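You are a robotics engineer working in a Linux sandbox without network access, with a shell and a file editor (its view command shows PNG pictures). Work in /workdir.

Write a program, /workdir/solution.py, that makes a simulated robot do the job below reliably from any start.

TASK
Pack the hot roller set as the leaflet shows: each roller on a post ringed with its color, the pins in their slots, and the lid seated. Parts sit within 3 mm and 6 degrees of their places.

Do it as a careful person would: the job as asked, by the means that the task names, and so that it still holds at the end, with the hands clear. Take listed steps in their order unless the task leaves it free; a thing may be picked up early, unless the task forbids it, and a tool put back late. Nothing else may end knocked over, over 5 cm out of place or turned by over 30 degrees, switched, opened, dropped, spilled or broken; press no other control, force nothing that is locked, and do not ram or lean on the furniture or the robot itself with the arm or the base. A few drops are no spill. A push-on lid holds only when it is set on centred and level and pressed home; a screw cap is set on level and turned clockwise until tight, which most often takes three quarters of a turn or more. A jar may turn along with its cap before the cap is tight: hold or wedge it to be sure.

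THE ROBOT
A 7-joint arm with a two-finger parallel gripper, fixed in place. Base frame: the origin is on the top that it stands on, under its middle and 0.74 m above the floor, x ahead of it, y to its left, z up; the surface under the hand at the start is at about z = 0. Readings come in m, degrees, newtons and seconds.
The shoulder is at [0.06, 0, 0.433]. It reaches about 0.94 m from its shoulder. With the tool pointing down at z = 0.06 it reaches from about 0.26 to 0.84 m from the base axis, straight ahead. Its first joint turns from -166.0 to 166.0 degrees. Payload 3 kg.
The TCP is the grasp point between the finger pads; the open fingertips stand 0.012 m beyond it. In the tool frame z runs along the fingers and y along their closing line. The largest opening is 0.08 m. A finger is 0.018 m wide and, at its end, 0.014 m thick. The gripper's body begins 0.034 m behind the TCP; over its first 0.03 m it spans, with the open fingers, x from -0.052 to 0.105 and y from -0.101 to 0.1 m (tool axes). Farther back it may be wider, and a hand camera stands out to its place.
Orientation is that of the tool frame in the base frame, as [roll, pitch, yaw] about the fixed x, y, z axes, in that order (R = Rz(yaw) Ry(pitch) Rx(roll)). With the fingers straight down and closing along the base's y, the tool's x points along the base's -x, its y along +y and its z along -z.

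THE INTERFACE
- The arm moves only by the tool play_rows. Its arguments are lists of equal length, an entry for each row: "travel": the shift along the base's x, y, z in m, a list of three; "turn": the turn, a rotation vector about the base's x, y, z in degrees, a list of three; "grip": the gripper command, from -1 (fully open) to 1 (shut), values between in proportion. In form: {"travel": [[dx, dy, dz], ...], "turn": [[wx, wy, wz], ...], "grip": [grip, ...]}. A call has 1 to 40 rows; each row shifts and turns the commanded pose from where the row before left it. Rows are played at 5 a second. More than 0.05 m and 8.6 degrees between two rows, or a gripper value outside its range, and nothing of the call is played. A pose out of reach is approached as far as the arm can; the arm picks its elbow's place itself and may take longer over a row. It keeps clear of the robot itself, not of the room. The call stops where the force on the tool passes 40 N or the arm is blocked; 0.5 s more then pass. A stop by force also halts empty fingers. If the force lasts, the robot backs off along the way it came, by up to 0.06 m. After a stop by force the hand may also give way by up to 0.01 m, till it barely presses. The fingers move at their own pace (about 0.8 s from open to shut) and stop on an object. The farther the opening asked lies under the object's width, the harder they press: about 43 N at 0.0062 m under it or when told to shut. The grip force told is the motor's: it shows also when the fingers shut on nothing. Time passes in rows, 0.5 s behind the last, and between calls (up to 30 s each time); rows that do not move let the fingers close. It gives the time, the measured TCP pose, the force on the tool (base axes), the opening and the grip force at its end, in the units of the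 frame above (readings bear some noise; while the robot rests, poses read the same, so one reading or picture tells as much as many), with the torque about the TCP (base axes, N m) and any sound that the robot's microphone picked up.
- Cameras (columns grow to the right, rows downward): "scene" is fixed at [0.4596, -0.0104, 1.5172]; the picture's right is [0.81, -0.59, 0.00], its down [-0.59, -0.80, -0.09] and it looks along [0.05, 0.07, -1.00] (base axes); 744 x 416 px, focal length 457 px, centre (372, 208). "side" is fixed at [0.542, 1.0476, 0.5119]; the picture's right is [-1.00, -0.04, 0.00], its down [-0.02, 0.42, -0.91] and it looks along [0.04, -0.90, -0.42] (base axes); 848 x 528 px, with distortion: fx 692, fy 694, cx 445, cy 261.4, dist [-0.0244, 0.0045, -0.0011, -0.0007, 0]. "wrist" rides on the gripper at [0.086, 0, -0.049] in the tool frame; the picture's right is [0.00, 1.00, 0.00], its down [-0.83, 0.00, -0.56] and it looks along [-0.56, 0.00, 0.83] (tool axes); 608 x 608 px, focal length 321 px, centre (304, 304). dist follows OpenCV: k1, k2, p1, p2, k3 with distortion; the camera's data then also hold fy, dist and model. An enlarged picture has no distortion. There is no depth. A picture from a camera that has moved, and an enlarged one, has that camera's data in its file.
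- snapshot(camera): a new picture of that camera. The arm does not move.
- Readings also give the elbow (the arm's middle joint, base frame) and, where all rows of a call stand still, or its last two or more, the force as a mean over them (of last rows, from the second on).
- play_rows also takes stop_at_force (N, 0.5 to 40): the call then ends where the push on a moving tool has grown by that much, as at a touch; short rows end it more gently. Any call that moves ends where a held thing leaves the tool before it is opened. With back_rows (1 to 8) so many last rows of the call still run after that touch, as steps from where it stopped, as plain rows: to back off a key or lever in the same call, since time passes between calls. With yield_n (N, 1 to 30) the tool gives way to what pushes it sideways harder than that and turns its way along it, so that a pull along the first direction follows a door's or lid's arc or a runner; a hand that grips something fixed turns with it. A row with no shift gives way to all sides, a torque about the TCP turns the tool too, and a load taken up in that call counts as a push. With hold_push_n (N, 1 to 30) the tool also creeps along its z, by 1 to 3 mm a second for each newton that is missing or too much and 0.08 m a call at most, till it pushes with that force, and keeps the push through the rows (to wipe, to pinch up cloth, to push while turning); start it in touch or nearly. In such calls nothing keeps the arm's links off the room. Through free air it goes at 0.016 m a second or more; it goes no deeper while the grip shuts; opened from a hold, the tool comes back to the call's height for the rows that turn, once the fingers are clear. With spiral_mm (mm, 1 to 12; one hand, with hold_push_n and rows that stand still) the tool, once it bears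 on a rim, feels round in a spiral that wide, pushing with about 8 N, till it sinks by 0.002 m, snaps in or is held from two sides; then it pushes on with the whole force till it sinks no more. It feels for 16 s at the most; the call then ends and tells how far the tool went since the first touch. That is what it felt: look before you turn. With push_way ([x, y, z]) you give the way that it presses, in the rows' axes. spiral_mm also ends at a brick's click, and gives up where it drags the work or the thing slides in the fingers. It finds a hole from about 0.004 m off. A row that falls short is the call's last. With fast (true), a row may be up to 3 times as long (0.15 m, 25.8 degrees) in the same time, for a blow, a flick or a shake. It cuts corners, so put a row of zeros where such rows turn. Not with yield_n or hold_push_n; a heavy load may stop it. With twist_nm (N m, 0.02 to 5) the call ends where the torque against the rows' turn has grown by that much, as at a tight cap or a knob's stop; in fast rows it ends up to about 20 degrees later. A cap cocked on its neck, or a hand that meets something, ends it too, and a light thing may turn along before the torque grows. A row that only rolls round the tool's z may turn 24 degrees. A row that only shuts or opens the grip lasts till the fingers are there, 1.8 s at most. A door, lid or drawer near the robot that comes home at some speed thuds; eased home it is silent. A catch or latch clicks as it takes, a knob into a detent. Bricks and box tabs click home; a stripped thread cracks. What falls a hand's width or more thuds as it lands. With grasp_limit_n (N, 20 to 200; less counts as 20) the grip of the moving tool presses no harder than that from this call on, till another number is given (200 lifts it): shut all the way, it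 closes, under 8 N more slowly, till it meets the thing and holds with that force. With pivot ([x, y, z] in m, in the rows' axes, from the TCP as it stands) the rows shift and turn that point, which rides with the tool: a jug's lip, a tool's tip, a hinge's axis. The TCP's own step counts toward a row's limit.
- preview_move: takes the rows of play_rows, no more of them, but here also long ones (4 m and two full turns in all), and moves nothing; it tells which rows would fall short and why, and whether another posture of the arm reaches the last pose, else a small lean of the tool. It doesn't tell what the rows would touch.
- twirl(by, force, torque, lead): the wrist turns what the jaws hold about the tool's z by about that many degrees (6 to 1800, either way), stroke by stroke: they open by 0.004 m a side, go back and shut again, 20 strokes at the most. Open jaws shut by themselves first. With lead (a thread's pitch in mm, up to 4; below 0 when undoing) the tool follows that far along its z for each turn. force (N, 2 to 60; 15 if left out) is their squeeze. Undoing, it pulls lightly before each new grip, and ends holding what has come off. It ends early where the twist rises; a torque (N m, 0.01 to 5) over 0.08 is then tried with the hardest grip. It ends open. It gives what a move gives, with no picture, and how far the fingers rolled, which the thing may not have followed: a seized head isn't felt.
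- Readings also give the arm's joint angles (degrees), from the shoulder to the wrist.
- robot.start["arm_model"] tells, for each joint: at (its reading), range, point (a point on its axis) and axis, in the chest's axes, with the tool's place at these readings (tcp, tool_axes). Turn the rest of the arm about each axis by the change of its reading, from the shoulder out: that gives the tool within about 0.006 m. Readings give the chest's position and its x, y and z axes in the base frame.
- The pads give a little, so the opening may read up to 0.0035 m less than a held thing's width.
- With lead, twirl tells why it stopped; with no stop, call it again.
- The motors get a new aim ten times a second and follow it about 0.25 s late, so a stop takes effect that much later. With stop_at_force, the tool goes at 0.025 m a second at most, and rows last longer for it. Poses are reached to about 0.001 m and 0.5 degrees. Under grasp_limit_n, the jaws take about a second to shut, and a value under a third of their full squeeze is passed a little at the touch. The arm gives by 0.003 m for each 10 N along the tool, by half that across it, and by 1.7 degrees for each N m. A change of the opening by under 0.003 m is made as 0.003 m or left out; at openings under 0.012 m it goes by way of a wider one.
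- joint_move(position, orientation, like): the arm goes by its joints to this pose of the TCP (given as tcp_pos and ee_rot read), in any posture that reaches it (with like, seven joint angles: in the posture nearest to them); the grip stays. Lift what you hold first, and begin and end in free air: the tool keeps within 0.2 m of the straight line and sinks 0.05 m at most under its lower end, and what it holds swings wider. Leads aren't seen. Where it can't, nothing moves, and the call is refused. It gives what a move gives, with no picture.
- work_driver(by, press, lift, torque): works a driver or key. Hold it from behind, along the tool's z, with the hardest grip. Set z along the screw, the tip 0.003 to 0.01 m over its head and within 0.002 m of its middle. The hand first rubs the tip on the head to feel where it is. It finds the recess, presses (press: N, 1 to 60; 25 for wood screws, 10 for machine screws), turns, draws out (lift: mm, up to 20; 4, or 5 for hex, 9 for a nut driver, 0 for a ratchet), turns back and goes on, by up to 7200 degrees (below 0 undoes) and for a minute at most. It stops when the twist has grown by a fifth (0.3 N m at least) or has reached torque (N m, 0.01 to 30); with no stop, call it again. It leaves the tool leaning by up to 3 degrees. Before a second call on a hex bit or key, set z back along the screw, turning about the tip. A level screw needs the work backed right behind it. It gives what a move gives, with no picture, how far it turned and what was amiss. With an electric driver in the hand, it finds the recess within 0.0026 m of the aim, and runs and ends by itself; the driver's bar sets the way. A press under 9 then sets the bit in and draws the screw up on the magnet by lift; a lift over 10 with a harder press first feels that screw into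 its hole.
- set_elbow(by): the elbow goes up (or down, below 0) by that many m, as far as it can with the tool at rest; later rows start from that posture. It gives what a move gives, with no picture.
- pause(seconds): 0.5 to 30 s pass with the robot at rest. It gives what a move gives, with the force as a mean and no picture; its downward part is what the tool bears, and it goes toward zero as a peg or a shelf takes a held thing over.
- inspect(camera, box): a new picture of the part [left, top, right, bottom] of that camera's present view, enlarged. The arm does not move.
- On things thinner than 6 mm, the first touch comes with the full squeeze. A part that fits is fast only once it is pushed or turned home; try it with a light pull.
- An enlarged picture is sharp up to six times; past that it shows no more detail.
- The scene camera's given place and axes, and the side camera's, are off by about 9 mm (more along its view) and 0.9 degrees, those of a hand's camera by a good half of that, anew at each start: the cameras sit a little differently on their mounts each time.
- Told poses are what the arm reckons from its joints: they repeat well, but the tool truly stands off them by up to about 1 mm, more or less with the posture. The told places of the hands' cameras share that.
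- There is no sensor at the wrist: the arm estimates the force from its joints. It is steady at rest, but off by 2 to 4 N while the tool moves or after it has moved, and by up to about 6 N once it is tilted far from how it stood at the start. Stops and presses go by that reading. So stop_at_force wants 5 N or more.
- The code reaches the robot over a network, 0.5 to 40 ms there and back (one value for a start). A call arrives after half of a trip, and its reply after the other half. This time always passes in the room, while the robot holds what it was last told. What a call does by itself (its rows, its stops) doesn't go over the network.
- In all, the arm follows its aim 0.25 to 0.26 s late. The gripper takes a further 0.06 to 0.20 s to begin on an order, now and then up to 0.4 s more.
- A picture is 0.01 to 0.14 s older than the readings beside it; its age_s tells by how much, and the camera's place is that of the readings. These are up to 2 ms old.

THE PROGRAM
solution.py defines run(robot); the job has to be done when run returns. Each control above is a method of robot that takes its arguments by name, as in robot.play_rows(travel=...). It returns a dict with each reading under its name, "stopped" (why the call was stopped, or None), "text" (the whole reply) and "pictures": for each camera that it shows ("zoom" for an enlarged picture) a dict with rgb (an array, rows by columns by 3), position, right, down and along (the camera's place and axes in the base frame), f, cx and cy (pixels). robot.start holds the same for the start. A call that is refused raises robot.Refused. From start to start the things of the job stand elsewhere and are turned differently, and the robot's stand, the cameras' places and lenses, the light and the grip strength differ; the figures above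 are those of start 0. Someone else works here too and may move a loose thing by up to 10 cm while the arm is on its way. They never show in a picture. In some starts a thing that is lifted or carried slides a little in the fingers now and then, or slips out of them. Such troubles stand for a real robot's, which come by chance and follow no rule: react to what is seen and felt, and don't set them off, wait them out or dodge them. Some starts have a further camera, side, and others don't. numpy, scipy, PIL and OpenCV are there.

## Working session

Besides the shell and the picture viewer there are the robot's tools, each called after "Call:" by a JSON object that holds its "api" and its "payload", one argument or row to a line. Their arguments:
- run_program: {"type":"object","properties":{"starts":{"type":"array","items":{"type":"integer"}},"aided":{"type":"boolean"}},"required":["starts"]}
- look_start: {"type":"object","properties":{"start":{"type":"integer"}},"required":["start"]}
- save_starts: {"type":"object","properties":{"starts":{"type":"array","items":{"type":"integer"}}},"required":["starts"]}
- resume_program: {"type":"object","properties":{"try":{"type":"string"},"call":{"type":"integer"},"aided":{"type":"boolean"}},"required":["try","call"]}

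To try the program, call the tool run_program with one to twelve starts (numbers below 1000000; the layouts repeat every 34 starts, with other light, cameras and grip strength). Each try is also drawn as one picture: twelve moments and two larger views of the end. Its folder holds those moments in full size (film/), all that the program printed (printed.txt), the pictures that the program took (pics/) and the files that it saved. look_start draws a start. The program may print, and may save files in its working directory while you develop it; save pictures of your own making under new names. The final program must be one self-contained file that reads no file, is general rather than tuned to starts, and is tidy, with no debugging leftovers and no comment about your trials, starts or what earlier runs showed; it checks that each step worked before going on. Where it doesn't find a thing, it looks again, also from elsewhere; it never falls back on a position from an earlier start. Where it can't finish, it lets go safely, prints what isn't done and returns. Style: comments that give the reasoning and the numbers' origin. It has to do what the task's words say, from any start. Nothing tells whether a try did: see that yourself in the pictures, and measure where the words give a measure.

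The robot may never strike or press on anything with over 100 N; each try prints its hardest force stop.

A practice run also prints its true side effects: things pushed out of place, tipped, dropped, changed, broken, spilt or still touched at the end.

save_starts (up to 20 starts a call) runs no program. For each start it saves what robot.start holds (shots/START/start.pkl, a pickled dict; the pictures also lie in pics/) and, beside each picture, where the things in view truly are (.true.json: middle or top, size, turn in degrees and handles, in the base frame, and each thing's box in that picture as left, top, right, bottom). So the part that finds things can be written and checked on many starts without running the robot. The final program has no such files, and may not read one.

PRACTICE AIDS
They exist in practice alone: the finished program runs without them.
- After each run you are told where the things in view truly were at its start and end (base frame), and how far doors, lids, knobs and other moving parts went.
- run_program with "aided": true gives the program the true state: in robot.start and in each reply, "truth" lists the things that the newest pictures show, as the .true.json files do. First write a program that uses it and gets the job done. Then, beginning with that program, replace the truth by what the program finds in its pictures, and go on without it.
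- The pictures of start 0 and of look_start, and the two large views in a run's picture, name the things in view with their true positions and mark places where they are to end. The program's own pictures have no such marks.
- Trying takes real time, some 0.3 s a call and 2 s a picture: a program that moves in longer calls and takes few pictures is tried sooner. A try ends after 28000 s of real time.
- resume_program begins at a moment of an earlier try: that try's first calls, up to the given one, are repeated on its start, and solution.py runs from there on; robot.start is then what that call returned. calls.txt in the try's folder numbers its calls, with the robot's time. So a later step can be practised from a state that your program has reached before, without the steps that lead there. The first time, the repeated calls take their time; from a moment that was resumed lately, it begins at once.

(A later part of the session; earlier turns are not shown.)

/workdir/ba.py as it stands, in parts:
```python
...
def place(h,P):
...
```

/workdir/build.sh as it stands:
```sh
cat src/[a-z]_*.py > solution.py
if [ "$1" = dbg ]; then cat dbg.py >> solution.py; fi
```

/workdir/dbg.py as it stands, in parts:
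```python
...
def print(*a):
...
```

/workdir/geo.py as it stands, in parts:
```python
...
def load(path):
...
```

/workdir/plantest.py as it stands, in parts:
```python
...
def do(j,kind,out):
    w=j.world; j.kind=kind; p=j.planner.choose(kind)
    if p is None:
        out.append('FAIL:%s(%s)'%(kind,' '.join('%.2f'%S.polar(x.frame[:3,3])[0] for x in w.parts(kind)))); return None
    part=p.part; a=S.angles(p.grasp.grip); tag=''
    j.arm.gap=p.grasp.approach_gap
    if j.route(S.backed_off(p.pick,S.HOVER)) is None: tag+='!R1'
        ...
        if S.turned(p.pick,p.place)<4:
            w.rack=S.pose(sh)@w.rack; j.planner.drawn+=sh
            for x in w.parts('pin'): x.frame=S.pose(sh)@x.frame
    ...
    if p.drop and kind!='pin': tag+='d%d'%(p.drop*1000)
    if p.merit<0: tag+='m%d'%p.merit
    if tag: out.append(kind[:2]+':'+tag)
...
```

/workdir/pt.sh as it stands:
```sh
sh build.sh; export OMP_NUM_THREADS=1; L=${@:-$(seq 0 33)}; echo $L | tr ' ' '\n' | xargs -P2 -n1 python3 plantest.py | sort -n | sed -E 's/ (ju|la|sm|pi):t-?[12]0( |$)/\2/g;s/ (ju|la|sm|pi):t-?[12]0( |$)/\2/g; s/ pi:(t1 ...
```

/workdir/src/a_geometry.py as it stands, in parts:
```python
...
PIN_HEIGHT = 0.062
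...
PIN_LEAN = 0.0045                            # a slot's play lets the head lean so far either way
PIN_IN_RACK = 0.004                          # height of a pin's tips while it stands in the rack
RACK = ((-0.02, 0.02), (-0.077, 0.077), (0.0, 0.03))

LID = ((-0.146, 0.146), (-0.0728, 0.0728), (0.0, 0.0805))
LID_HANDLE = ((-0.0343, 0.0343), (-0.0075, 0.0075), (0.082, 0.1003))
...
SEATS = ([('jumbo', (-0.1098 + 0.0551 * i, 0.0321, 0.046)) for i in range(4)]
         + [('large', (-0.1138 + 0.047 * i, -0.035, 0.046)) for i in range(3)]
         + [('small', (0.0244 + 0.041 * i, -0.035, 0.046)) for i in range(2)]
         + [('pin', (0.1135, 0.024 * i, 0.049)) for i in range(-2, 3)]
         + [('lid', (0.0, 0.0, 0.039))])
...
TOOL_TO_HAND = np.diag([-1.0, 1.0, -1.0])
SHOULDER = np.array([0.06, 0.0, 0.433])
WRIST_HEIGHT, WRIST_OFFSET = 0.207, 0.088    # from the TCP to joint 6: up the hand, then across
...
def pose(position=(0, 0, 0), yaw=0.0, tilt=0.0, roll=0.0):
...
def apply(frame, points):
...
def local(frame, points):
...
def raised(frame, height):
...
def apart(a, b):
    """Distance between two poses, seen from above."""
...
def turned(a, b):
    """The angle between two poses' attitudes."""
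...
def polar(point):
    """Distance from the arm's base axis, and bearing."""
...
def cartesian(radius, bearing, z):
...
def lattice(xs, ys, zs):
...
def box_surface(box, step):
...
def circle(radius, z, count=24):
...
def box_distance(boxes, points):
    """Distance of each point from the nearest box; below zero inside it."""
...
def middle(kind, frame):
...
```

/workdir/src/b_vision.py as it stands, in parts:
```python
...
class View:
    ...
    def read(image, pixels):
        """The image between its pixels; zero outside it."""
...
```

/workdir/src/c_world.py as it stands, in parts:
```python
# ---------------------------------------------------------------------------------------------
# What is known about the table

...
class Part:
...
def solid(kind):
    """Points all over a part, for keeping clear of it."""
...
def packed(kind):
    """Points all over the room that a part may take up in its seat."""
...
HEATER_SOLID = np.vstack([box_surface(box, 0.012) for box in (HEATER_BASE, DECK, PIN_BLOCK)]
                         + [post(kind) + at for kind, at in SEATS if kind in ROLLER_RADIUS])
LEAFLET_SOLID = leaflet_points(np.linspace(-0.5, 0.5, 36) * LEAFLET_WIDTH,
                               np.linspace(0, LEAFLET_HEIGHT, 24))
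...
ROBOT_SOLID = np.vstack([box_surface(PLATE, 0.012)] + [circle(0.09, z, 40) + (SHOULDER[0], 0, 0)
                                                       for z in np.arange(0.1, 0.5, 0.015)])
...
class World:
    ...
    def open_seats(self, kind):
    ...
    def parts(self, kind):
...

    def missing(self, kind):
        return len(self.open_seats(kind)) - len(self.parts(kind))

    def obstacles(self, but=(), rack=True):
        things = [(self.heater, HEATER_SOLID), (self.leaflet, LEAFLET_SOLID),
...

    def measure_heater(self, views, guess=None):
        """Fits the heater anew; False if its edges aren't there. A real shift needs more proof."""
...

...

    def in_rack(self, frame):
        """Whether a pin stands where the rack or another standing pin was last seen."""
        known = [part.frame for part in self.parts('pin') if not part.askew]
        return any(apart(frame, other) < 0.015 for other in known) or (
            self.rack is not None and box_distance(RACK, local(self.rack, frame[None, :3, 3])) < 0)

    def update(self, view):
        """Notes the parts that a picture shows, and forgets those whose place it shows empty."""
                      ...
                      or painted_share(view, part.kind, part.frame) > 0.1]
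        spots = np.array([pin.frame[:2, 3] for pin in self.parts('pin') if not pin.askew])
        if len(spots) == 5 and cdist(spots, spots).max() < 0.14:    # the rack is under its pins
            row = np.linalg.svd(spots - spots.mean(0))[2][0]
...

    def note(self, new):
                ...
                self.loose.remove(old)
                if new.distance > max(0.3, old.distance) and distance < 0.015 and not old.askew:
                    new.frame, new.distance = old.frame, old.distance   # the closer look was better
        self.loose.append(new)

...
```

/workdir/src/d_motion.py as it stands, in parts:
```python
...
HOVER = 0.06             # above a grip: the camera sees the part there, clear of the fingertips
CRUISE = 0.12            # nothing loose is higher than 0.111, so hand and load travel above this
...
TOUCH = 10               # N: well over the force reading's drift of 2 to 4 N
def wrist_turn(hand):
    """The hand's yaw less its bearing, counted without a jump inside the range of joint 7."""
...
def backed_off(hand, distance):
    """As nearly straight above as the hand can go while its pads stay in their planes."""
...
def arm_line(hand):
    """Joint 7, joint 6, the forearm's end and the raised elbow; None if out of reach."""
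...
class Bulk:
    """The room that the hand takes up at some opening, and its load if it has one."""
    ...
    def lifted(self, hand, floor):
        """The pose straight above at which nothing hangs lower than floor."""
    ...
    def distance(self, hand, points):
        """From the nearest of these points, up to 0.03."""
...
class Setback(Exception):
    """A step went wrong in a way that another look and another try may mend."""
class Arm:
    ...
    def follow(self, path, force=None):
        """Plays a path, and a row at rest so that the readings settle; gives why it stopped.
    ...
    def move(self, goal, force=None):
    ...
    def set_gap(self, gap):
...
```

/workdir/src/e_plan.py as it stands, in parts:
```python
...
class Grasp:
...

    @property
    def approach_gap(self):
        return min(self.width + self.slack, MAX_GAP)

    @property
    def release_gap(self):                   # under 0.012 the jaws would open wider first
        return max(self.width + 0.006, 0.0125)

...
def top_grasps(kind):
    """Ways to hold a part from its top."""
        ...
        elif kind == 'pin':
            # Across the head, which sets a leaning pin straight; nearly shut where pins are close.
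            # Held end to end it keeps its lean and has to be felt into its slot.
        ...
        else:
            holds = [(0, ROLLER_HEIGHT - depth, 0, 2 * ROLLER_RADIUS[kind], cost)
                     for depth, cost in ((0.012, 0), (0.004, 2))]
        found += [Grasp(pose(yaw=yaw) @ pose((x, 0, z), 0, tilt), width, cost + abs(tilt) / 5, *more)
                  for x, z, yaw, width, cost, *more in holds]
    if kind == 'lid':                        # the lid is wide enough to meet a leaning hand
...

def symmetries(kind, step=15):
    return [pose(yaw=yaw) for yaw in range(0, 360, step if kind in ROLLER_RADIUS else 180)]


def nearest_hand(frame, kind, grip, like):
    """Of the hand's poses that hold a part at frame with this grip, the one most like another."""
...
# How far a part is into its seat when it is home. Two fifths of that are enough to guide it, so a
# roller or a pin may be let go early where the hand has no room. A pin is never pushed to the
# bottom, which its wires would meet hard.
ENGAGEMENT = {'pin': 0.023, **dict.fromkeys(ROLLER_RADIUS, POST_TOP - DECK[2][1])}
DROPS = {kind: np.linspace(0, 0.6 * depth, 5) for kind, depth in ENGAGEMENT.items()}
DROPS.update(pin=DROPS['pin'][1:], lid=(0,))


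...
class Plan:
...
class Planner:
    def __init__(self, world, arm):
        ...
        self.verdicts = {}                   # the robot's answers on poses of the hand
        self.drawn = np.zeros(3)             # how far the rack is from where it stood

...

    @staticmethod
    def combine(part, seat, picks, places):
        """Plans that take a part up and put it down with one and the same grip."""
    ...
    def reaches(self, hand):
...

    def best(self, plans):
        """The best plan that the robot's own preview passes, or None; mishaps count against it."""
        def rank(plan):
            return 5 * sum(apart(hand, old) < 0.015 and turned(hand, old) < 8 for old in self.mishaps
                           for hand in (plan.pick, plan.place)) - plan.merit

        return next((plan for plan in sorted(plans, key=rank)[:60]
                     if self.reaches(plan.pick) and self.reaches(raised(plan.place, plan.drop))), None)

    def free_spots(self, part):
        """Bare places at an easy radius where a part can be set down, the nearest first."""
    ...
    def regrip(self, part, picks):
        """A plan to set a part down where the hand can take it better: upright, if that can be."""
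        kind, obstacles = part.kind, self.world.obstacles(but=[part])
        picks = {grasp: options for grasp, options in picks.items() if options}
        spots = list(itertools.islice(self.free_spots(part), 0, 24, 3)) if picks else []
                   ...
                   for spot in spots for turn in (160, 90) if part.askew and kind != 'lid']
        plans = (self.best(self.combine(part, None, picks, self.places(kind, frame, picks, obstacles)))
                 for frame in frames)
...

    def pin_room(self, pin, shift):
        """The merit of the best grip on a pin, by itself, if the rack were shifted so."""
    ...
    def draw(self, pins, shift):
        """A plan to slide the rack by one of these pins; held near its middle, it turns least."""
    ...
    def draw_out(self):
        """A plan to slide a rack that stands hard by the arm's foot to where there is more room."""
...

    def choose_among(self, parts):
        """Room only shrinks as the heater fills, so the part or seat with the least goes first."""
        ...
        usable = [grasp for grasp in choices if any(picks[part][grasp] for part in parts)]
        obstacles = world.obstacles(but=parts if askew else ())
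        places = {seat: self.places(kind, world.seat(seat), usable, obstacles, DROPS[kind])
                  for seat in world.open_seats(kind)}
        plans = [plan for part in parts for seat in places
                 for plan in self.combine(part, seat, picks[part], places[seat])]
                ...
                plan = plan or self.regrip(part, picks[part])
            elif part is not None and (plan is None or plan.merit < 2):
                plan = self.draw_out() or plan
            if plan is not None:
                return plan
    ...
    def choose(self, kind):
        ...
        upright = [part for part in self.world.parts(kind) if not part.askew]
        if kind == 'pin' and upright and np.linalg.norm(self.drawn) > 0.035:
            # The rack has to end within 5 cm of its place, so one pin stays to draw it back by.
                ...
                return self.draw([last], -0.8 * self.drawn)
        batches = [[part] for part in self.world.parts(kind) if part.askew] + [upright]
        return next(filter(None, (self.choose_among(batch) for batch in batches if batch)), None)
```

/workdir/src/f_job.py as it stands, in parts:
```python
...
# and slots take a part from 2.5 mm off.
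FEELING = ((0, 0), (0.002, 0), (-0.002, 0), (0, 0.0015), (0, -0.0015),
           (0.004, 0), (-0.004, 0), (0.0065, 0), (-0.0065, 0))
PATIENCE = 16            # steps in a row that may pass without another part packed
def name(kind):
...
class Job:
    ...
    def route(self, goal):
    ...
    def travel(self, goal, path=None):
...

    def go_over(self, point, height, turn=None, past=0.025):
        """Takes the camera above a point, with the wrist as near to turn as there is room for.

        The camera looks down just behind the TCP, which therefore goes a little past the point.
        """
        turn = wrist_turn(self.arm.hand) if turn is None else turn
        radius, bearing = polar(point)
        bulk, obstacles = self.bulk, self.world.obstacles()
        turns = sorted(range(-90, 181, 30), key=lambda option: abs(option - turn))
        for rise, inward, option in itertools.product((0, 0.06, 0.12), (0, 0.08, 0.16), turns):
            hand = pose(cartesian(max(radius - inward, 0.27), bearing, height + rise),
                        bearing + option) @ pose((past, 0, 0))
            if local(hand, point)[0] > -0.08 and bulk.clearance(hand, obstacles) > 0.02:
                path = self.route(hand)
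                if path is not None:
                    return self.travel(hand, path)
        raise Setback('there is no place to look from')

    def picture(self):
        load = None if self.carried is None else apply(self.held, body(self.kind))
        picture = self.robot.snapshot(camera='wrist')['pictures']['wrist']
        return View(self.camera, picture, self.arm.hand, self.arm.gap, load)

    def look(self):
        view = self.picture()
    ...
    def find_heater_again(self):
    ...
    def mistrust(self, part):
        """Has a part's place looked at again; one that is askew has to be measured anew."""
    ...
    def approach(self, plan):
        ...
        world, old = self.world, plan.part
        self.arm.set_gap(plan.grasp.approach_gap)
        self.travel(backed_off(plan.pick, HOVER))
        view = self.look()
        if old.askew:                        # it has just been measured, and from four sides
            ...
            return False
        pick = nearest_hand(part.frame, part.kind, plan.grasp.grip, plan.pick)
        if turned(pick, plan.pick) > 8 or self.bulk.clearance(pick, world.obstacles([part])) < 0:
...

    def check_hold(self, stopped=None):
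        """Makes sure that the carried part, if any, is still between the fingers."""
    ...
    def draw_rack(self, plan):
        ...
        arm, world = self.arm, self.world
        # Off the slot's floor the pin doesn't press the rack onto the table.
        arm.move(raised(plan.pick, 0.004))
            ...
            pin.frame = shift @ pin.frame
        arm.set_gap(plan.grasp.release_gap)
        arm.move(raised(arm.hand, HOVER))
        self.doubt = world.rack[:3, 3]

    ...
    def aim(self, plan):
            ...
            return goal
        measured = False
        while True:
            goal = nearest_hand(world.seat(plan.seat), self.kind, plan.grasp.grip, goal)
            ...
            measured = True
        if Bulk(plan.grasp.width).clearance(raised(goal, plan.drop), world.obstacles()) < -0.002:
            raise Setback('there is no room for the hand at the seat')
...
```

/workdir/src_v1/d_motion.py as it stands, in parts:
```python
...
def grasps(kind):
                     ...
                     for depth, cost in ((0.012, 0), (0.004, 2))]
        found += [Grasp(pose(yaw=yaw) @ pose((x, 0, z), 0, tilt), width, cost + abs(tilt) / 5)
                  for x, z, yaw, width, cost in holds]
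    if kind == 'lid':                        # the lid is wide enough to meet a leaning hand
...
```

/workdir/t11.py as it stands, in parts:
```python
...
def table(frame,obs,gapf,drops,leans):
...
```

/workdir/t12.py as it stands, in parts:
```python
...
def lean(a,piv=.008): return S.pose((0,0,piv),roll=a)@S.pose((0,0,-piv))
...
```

```bash
cd /workdir && python3 - <<'EOF'
def sub(f,a,b):
    s=open('src/'+f).read(); assert s.count(a)==1,(f,a,s.count(a)); open('src/'+f,'w').write(s.replace(a,b))
def cut(f,a,b,new):
    s=open('src/'+f).read(); i=s.index(a); j=s.index(b,i); open('src/'+f,'w').write(s[:i]+new+s[j:])
# geometry
sub('a_geometry.py',"""RACK = ((-0.02, 0.02), (-0.077, 0.077), (0.0, 0.03))
""","""RACK = ((-0.02, 0.02), (-0.077, 0.077), (0.0, 0.03))
RACK_SLOTS = 0.03 * np.arange(-2, 3)         # along its y
""")
sub('a_geometry.py',"""SHOULDER = np.array""","""CAMERA = (-0.086, 0.0, 0.049)
SHOULDER = np.array""")
# world
sub('c_world.py',"""                if new.distance > max(0.3, old.distance) and distance < 0.015 and not old.askew:
                    new.frame, new.distance = old.frame, old.distance   # the closer look was better
""","""                # The closer look was better, unless the two differ by more than a far one is off.
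                if old.distance < new.distance > 0.3 and distance < 0.01 * new.distance:
                    new.frame, new.distance, new.askew = old.frame, old.distance, old.askew
""")
sub('c_world.py',"""    def in_rack(self, frame):""","""    def slot(self, pin):
        \"\"\"The pose that a pin in the rack would have if it didn't lean.\"\"\"
        if self.rack is not None:
            slots = local(pin.frame, apply(self.rack, lattice([0], RACK_SLOTS, [PIN_IN_RACK])))
            nearest = slots[np.linalg.norm(slots, axis=1).argmin()]
            if np.linalg.norm(nearest) < PIN_LEAN + 0.002:
                return pin.frame @ pose((0, nearest[1], 0))
        return pin.frame

    def in_rack(self, frame):""")
sub('c_world.py',"""        spots = np.array([pin.frame[:2, 3] for pin in self.parts('pin') if not pin.askew])
        if len(spots) == 5 and""","""        spots = np.array([pin.frame[:2, 3] for pin in self.racked()])
        if len(spots) == 5 and""")
sub('c_world.py',"""        known = [part.frame for part in self.parts('pin') if not part.askew]
        return any(apart(frame, other) < 0.015 for other in known) or (""","""        return any(apart(frame, pin.frame) < 0.015 for pin in self.racked()) or (""")
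sub('c_world.py',"""    def missing(self, kind):""","""    def racked(self):
        return [pin for pin in self.parts('pin') if not pin.askew]

    def missing(self, kind):""")
# plan
sub('e_plan.py',"""    @property
    def release_gap""","""    @property
    def view_gap(self):                      # wide enough to show a pin's neighbours
        return max(self.approach_gap, 0.056)

    @property
    def release_gap""")
cut('e_plan.py',"            # Across the head, which sets","        else:\n            holds = [(0, ROLLER","""            # Across the head, which sets a leaning pin straight; end to end it would swivel.
            holds = [(0, PIN_HEIGHT + rise, 0, 0.006, 1000 * rise) for rise in (0, 0.003)]
""")
sub('e_plan.py',"""width, cost + abs(tilt) / 5, *more)
                  for x, z, yaw, width, cost, *more in holds]""","""width, cost + abs(tilt) / 5)
                  for x, z, yaw, width, cost in holds]""")
cut('e_plan.py',"def nearest_hand(","# ---------------------------------------------------------------------------------------------\n# Choosing the next","""def leanings(frame, angle):
    \"\"\"A pin's pose, upright and leaning either way in the play of its slot.\"\"\"
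    pivot = pose((0, 0, 0.008))
    return [frame @ pivot @ pose(roll=lean) @ np.linalg.inv(pivot) for lean in (0, angle, -angle)]


def straddling(hand, part):
    \"\"\"The hand's pose shifted so that its fingers come down on both sides of a part as it is.\"\"\"
    return hand @ pose((0, local(hand, middle(part.kind, part.frame))[1], 0))


""")
sub('e_plan.py',"""DROPS.update(pin=DROPS['pin'][1:], lid=(0,))
""","""DROPS.update(pin=DROPS['pin'][3:], lid=(0,))
# How far the play of a slot lets a pin lean, and the hand with it: in the rack, and in the heater
# while it is less than half-way in. That wins reach and room near the arm's foot.
RACK_PLAY, SEAT_PLAY = 6, 8
""")
cut('e_plan.py',"        self.drawn = np.zeros(3)","    @staticmethod\n    def combine","""        self.may_draw = True                 # once is all that the rack's 5 cm of leeway allow

    def options(self, frames, kind, grasp, room, drops=(0,)):
        \"\"\"(merit, hand pose, drop) for each way to hold a part at one of these poses, best first.

        drop is how far above its pose the part has to be let go for the hand to keep clear, and
        room(hand, drop) gives the clearance then. Merit is counted in millimetres of clearance.
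        \"\"\"
        options = []
        for frame, turn in itertools.product(frames, symmetries(kind)):
            hand = frame @ turn @ grasp.grip
            # The hand comes from above: it leans by 70 degrees at most, and by 35 along its pads.
            if hand[2, 2] < 0.34 or abs(hand[2, 1]) > 0.57:
                continue
            for drop in drops:
                clearance = room(hand, drop)
                if clearance > 0.001:
                    mishaps = sum(apart(hand, old) < 0.015 and turned(hand, old) < 8
                                  for old in self.mishaps)
                    options.append((1000 * min(clearance, 0.008) - 300 * drop - 15 * abs(hand[2, 1])
                                    - abs(wrist_turn(hand) - 20) / 100 - 5 * mishaps, hand, drop))
                if clearance > 0.006 or clearance == -1:
                    break
        return sorted(options, key=lambda option: -option[0])

    def picks(self, part, choices, shift=(0, 0, 0)):
        \"\"\"The options of each grasp for taking a part up, from its place or shifted from there.\"\"\"
        world, frames, company = self.world, [part.frame], [part]
        if part in world.racked():           # the fingers will be threaded in between the pins
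            frames, company = leanings(world.slot(part), RACK_PLAY), world.racked()
        frames = [pose(shift) @ frame for frame in frames]
        part = Part(part.kind, pose(shift) @ part.frame)
        obstacles = around(world.obstacles(but=company), part.frame)

        def options(grasp):
            high, low = Bulk(grasp.view_gap), Bulk(grasp.approach_gap)

            def room(hand, _):
                stops = [hand, straddling(hand, part)] if len(frames) > 1 else [hand]
                return min([high.clearance(backed_off(hand, HOVER), obstacles)]
                           + [low.clearance(stop, obstacles) for stop in stops])
            return self.options(frames, part.kind, grasp, room)
        return {grasp: options(grasp) for grasp in choices}

    def places(self, kind, frames, choices, obstacles, drops=(0,)):
        \"\"\"The options of each grasp for putting a part down at one of these poses.\"\"\"
        obstacles = around(obstacles, frames[0])
        # A part on the heater has to pass over its neighbours.
        foot = apply(frames[0], solid(kind))[:, 2].min()
        rise = max(HOVER, CRUISE - foot) if foot > 0.02 else HOVER

        def options(grasp):
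            # A pin next door may be brushed as the fingers open: it is loose in its slot.
            bulk = Bulk(grasp.width if kind == 'pin' else grasp.release_gap)

            def room(hand, drop):
                return min(bulk.clearance(raised(hand, z), obstacles) for z in (rise, drop))
            return self.options(frames, kind, grasp, room, drops)
        return {grasp: options(grasp) for grasp in choices}

""")
cut('e_plan.py',"    def best(self, plans):","    def free_spots","""    def best(self, plans):
        \"\"\"The best plan that the robot's own preview passes, or None.\"\"\"
        for plan in sorted(plans, key=lambda plan: -plan.merit)[:60]:
            if self.reaches(plan.pick) and self.reaches(raised(plan.place, plan.drop)):
                return plan
        return None

""")
sub('e_plan.py',"self.places(kind, frame, picks, obstacles)))","self.places(kind, [frame], picks, obstacles)))")
cut('e_plan.py',"    def pin_room(","    def choose_among","""    def draw(self, hemmed):
        \"\"\"A plan to slide the rack by 3 cm, by one of its pins, so that another one gets room.\"\"\"
        world, choices = self.world, top_grasps('pin')
        if world.rack is None or not self.may_draw:
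            return None
        pins = world.racked()
        others = world.obstacles(but=pins, rack=False)

        def merit(shift):                    # of the pin that is then worst off
            ends = [hemmed, max(pins, key=lambda pin: apart(pin.frame, hemmed.frame))]
            return min(max((options[0][0] - grasp.cost for grasp, options
                            in self.picks(pin, choices, shift).items() if options), default=-99)
                       for pin in ends)

        shifts = [shift for shift in circle(0.03, 0, 12)
                  if box_distance(RACK, local(pose(shift) @ world.rack, others)).min() > 0.008]
        for shift in itertools.takewhile(np.any, sorted([np.zeros(3)] + shifts, key=merit,
                                                        reverse=True)):
            # Held near its middle, the rack turns least.
            plan = self.best([
                Plan(pin, None, grasp, pick, pose(shift) @ pick, 0,
                     room - grasp.cost - 50 * apart(pin.frame, world.rack))
                for pin in pins for grasp, options in self.picks(pin, choices).items()
                for room, pick, _ in options
                if Bulk(grasp.approach_gap).clearance(pose(shift) @ pick, others) > 0.004])
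            if plan is not None:
                return plan
        return None

""")
cut('e_plan.py',"        places = {seat: self.places(","        plans = [plan for part","""        places = {seat: self.places(kind, leanings(world.seat(seat), SEAT_PLAY) if kind == 'pin'
                                    else [world.seat(seat)], usable, obstacles, DROPS[kind])
                  for seat in world.open_seats(kind)}
""")
sub('e_plan.py',"""            elif part is not None and (plan is None or plan.merit < 2):
                plan = self.draw_out() or plan
""","""            elif part is not None and (plan is None or plan.merit < -2):
                plan = self.draw(part) or plan
""")
cut('e_plan.py',"        if kind == 'pin' and upright and np","        batches =","")
sub('e_plan.py',"""def straddling(""","""def around(obstacles, frame):
    \"\"\"Those that the hand or the forearm could meet while the hand is at frame.\"\"\"
    return obstacles[np.linalg.norm(obstacles[:, :2] - frame[:2, 3], axis=1) < 0.45]


def straddling(""")
# job
sub('f_job.py',"""FEELING = ((0, 0), (0.002, 0), (-0.002, 0), (0, 0.0015), (0, -0.0015),
           (0.004, 0), (-0.004, 0), (0.0065, 0), (-0.0065, 0))""","""FEELING = ((0, 0), (0.002, 0), (-0.002, 0), (0, 0.002), (0, -0.002), (0.004, 0), (-0.004, 0))""")
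cut('f_job.py',"    def go_over(","    def picture(","""    def go_over(self, point, height, turn=None, past=0.025):
        \"\"\"Takes the camera above a point, as near to this height and wrist turn as there is room.

        The camera looks down just behind the TCP, which therefore goes a little past the point.
        \"\"\"
        turn = wrist_turn(self.arm.hand) if turn is None else turn
        radius, bearing = polar(point)
        bulk, obstacles = self.bulk, self.world.obstacles()
        changes = itertools.product(range(-90, 181, 30), (0, 0.06, 0.12),
                                    (0, -0.08, -0.16, 0.05, 0.1, 0.15), (0, 25))
        for option, rise, outward, tilt in sorted(changes, key=lambda change: np.abs(
                np.subtract(change, (turn, 0, 0, 0)) / (30, 0.06, 0.06, 12)).sum()):
            hand = pose(cartesian(radius + outward, bearing, height + rise), bearing + option, tilt)
            hand = hand @ pose((past, 0, 0))
            # The camera sees from straight down the hand to the fingertips, 50 degrees further on.
            ahead, aside, below = (local(hand, point) - CAMERA) * (1, 1, -1)
            if (0 < ahead < 1.1 * below and abs(aside) < 0.6 * below
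                    and bulk.clearance(hand, obstacles) > 0.02):
                path = self.route(hand)
                if path is not None:
                    return self.travel(hand, path)
        raise Setback('there is no place to look from')

""")
sub('f_job.py',"""        self.arm.set_gap(plan.grasp.approach_gap)
        self.travel(backed_off(plan.pick, HOVER))
""","""        self.arm.set_gap(plan.grasp.view_gap)
        stood = world.slot(old) if old in world.racked() else old.frame
        self.travel(backed_off(plan.pick, HOVER))
""")
cut('f_job.py',"        pick = nearest_hand(part.frame","    def check_hold","""        racked = world.racked()
        stands = world.slot(part) if part in racked else part.frame
        stands = min((stands @ turn for turn in symmetries(part.kind, 1)),
                     key=lambda frame: turned(frame, stood))
        pick = stands @ np.linalg.inv(stood) @ plan.pick
        room = Bulk(plan.grasp.approach_gap).clearance(pick, world.obstacles(
            but=racked if part in racked else [part]))
        if turned(stands, stood) > 8 or room < 0:
            return False
        if plan.draws_rack:
            plan.place = pose((plan.place - plan.pick)[:3, 3]) @ pick
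        plan.part, plan.pick = part, pick
        return True

    def lower_round(self, plan):
        \"\"\"Takes the open fingers down round the part; False if they come to bear on something.\"\"\"
        arm, bulk, obstacles = self.arm, Bulk(plan.grasp.approach_gap), self.world.obstacles()
        # Two pins that lean together leave just a finger's thickness between them.
        entry = max((straddling(plan.pick, plan.part) @ pose((0, y, 0))
                     for y in sorted(np.linspace(-0.0035, 0.0035, 15), key=abs)),
                    key=lambda hand: round(bulk.distance(hand, obstacles), 4))
        height = HOVER - 0.01
        for y in (0, 0.0015, -0.0015):
            goal = entry @ pose((0, y, 0))
            arm.move(backed_off(goal, height))
            arm.move(goal, TOUCH)
            height = arm.hand[2, 3] - goal[2, 3]
            if height < 0.003:
                if apart(goal, plan.pick) > 0.001:
                    arm.move(plan.pick, TOUCH)
                return True
            height += 0.008
            arm.move(backed_off(goal, height))
        return False

    def grip(self, plan):
        arm, part = self.arm, plan.part
        arm.set_gap(plan.grasp.approach_gap)
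        if self.lower_round(plan):
            arm.set_gap(0)
            if abs(arm.gap - plan.grasp.width) < 0.004:      # the pads give by up to 0.0035
                return
            arm.set_gap(max(arm.gap + 0.006, plan.grasp.approach_gap))
        arm.move(backed_off(arm.hand, plan.pick[2, 3] + HOVER - arm.hand[2, 3]), TOUCH)
        self.mistrust(part)
        raise Setback(f'the fingers did not get hold of the {name(part.kind)}')

""")
cut('f_job.py',"        # Off the slot's floor","        arm.set_gap(plan.grasp.release_gap)\n        arm.move(raised(arm.hand, HOVER))","""        self.planner.may_draw = False
        # Off the slot's floor the pin doesn't press the rack onto the table. The 30 rows start
        # and end softly, or the other pins would be shaken against each other.
        start, way = raised(plan.pick, 0.004), (plan.place - plan.pick)[:3, 3]
        arm.move(start)
        arm.follow([pose(way * np.sin(phase) ** 2) @ start for phase in np.linspace(0, np.pi / 2, 30)],
                   2 * TOUCH)
        arm.move(raised(arm.hand, -0.003))
        shift = pose(np.append((arm.hand - plan.pick)[:2, 3], 0))
        world.rack = shift @ world.rack
        for pin in world.racked():
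            pin.frame, pin.distance = shift @ pin.frame, np.inf
""")
sub('f_job.py',"""        arm.move(raised(arm.hand, HOVER))
        self.doubt = world.rack""","""        arm.move(backed_off(arm.hand, HOVER))
        self.doubt = world.rack""")
cut('f_job.py',"        measured = False\n","        if Bulk(plan.grasp.width).clearance(raised(goal","""        over_heater = np.linalg.inv(world.heater) @ goal
        self.travel(self.bulk.lifted(goal, CRUISE))
        if not world.measure_heater([self.picture()]):
            self.find_heater_again()
        goal = plan.place = world.heater @ over_heater
        if apart(goal, self.arm.hand) > 0.01 or turned(goal, self.arm.hand) > 8:
            self.travel(self.bulk.lifted(goal, CRUISE))
            world.measure_heater([self.picture()])
            goal = plan.place = world.heater @ over_heater
""")
s=open('plantest.py').read()
s=s.replace("j.planner.drawn+=sh","j.planner.may_draw=False").replace("j.arm.gap=p.grasp.approach_gap","j.arm.gap=p.grasp.view_gap").replace("    if p.merit<0:","    if kind=='pin' and abs(p.pick[2,1])>.05: tag+='/'\n    if kind=='pin' and abs(p.place[2,1])>.05: tag+='\\\\'\n    if p.merit<0:")
open('plantest.py','w').write(s)
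EOF
sed -i 's/def symmetries(kind, step=15):/def symmetries(kind):/; s/range(0, 360, step if kind/range(0, 360, 15 if kind/' src/e_plan.py; sed -i 's/symmetries(part.kind, 1)/symmetries(part.kind)/' src/f_job.py; sh build.sh; python3 -c "import solution"; time sh pt.sh 2 11 12 20 24 26 31 23
```

```text
2 sm:t30 pi:t40\ pi:t50/\m-4 pi:t30\ pi:t20\ pi:t10\ li:t10 30s
11 RACK[0, -30]t0 pi:t30 pi:t20/ pi:/\ pi:t20\ 40s
12 pi:t-10/ pi:t10\ pi:t10/\ pi:t20\ pi:t20\ li:t10 28s
20 la:t10 pi:t40\ pi:t30\ pi:t10\ pi:\ pi:t10\ 30s
23 la:t30 pi:t20/ pi:\ pi:/\ pi:t10\ pi:t10/\ 28s
24 pi:t40 pi:t30/ pi:t20m0 pi:t20/\ pi:t30\ 31s
26 ju:t30 ju:t30 la:t20 pi:t30/ pi:t30/ pi:/ pi:t10/\ pi:t20/\ li:t10 26s
31 pi:t30/ pi:\ pi:\ pi:\ pi:/\ 32s
real	2m5.442s
user	4m0.465s
sys	0m5.306s
```

```bash
cd /workdir && cat > t15.py <<'EOF'
import glob,pickle,numpy as np,collections,solution as S
C=collections.Counter(); offs=[]
for d in sorted(glob.glob('runs/01[012]_start*')):
    try: ctx=pickle.load(open(d+'/ctx.pkl','rb'))
    except Exception as e: continue
    for c in ctx[::-1]:
        T=c['truth']; h=[t for t in T if 'heater' in t['name']]; P=[t for t in T if 'pin' in t['name'] and abs(t['centre'][2]-.08)<.002]
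        if h and len(P)>=4:
            F=S.pose((*h[0]['centre'][:2],0),h[0]['yaw'])
            for t in P:
                l=S.local(F,t['centre']); C[t['tilt']]+=1; offs.append((l[0]-.1135,(l[1]+.012)%.024-.012,(t['yaw']-h[0]['yaw']+90)%180-90))
            break
print(sorted(C.items())); o=np.array(offs); print(np.abs(o).max(0),o.std(0))
EOF
python3 t15.py
```

```text
[(0, 4), (1, 6), (2, 7), (3, 9), (4, 52)]
[0.00148616 0.0029671  1.        ] [0.00049686 0.00159042 0.1580619 ]
```

```bash
cd /workdir && python3 - <<'EOF'
def sub(f,a,b,n=1):
    s=open('src/'+f).read(); assert s.count(a)==n,(f,a,s.count(a)); open('src/'+f,'w').write(s.replace(a,b))
def cut(f,a,b,new):
    s=open('src/'+f).read(); i=s.index(a); j=s.index(b,i); open('src/'+f,'w').write(s[:i]+new+s[j:])
cut('c_world.py',"    def obstacles(","    def measure_heater","""    def obstacles(self, but=()):
        \"\"\"Points all over what is known, but for some parts, some seats' contents or 'rack'.\"\"\"
        things = [(self.heater, HEATER_SOLID), (self.leaflet, LEAFLET_SOLID),
                  (None if 'rack' in but else self.rack, box_surface(RACK, 0.01))]
        things += [(self.seat(i), packed(SEATS[i][0])) for i in self.filled if i not in but]
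        things += [(part.frame, solid(part.kind)) for part in self.loose if part not in but]
        return np.vstack([ROBOT_SOLID] + [apply(frame, points) for frame, points in things
                                          if frame is not None])

""")
sub('e_plan.py',"world.obstacles(but=pins, rack=False)","world.obstacles(but=pins + ['rack'])")
cut('e_plan.py',"    def options(self","    def picks(","""    def options(self, frames, kind, grasp, room, drops=(0,)):
        \"\"\"(merit, hand pose, drop) for each way to hold a part at one of these poses, best first.

        drop is how far above its pose the part has to be let go for the hand to keep clear, and
        room(hand, drop) gives the clearance then. Merit is counted in millimetres of clearance.
        \"\"\"
        options = []
        for frame, turn in itertools.product(frames, symmetries(kind)):
            hand = frame @ turn @ grasp.grip
            # The hand comes from above: it leans by 70 degrees at most, and by 35 along its pads.
            if hand[2, 2] < 0.34 or abs(hand[2, 1]) > 0.57 or arm_line(hand) is None:
                continue
            mishaps = sum(apart(hand, old) < 0.015 and turned(hand, old) < 8 for old in self.mishaps)
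            price = (5 * mishaps + 2 * (frame is not frames[0]) + 10 * abs(hand[2, 1])
                     + abs(wrist_turn(hand) - 20) / 100)
            for drop in drops:
                clearance = room(hand, drop)
                if clearance > 0.001:
                    options.append((1000 * min(clearance, 0.008) - 300 * (drop - drops[0]) - price,
                                    hand, drop))
                if clearance > 0.006:
                    break
        return sorted(options, key=lambda option: -option[0])

""")
cut('e_plan.py',"    def places(self","    @staticmethod\n    def combine","""    def places(self, part, frames, choices, drops=(0,)):
        \"\"\"The options of each grasp for putting a part down at one of these poses.\"\"\"
        world, kind = self.world, part.kind
        # Packed pins are loose in their slots: the fingers only have to miss them while shut.
        pins = [seat for seat in world.filled if SEATS[seat][0] == kind == 'pin']
        loose = np.vstack([np.empty((0, 3))] + [apply(world.seat(i), packed(kind)) for i in pins])
        firm = around(world.obstacles(but=pins + [part] * part.askew), frames[0])
        # A part on the heater has to pass over its neighbours.
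        foot = apply(frames[0], solid(kind))[:, 2].min()
        rise = max(HOVER, CRUISE - foot) if foot > 0.02 else HOVER

        def options(grasp):
            opened, shut = Bulk(grasp.release_gap), Bulk(grasp.width)

            def room(hand, drop):
                if shut.distance(raised(hand, drop), loose) < 0.001:
                    return 0
                return min(opened.clearance(raised(hand, z), firm) for z in (rise, drop))
            return self.options(frames, kind, grasp, room, drops)
        return {grasp: options(grasp) for grasp in choices}

""")
sub('e_plan.py',"self.places(kind, [frame], picks, obstacles)))","self.places(part, [frame], picks)))")
sub('e_plan.py',"        kind, obstacles = part.kind, self.world.obstacles(but=[part])\n","        kind = part.kind\n")
cut('e_plan.py',"        obstacles = world.obstacles(but=parts if askew else ())","        plans = [plan for part","""        places = {seat: self.places(parts[0], leanings(world.seat(seat), SEAT_PLAY) if kind == 'pin'
                                    else [world.seat(seat)], usable, DROPS[kind])
                  for seat in world.open_seats(kind)}
""")
sub('e_plan.py',"DROPS.update(pin=DROPS['pin'][3:], lid=(0,))","DROPS.update(pin=DROPS['pin'][-1:], lid=(0,))")
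sub('e_plan.py',"""A pin is never pushed to the
# bottom, which its wires would meet hard.""","""A pin always is: the fingers then
# stay above its neighbours.""")
sub('e_plan.py',"plan.merit < -2","plan.merit < 0")
EOF
sh build.sh; python3 -c "import solution"; sed -i 's/ pi:(t10)?d3/ pi:t10/' pt.sh; time sh pt.sh 2 11 12 20 24 26 31 23 3 7 28 14
```

```text
2 sm:t30 pi:t40\ pi:t50/m-1 pi:t30\ pi:t20\\ li:t10 33s
3 ju:t-40 36s
7 ju:t40 ju:t30d6 la:t20 31s
11 RACK[0, -30]t10 pi:t30 pi:t30 pi:/ 41s
12 pi:t-10/ pi:t20 li:t10 28s
14 la:t-40 la:t30 la:t30 li:t10 32s
20 la:t10 pi:t40\ pi:t30\\ 33s
23 la:t30 pi:t20/ pi:/ 31s
24 pi:t40 pi:t40 pi:t30 pi:t30 pi:/ 34s
26 ju:t30 ju:t30 la:t20 pi:t30/ pi:t30/ pi:t30 pi:/ li:t10 30s
28 la:t50m-2 pi:t20 pi:\ 35s
31 pi:t30/ pi:/ 32s
real	3m20.719s
user	6m32.022s
sys	0m6.378s
```

```bash
cd /workdir && ls runs | tail -3 && grep -c "leanings" src/e_plan.py && grep -n "nearest_hand\|hand_options\|\.drawn\|rack=False" src/*.py dbg.py plantest.py; sh build.sh dbg; python3 -c "import solution"
```

```text
012_start65
012_start70
012_start80
3
```

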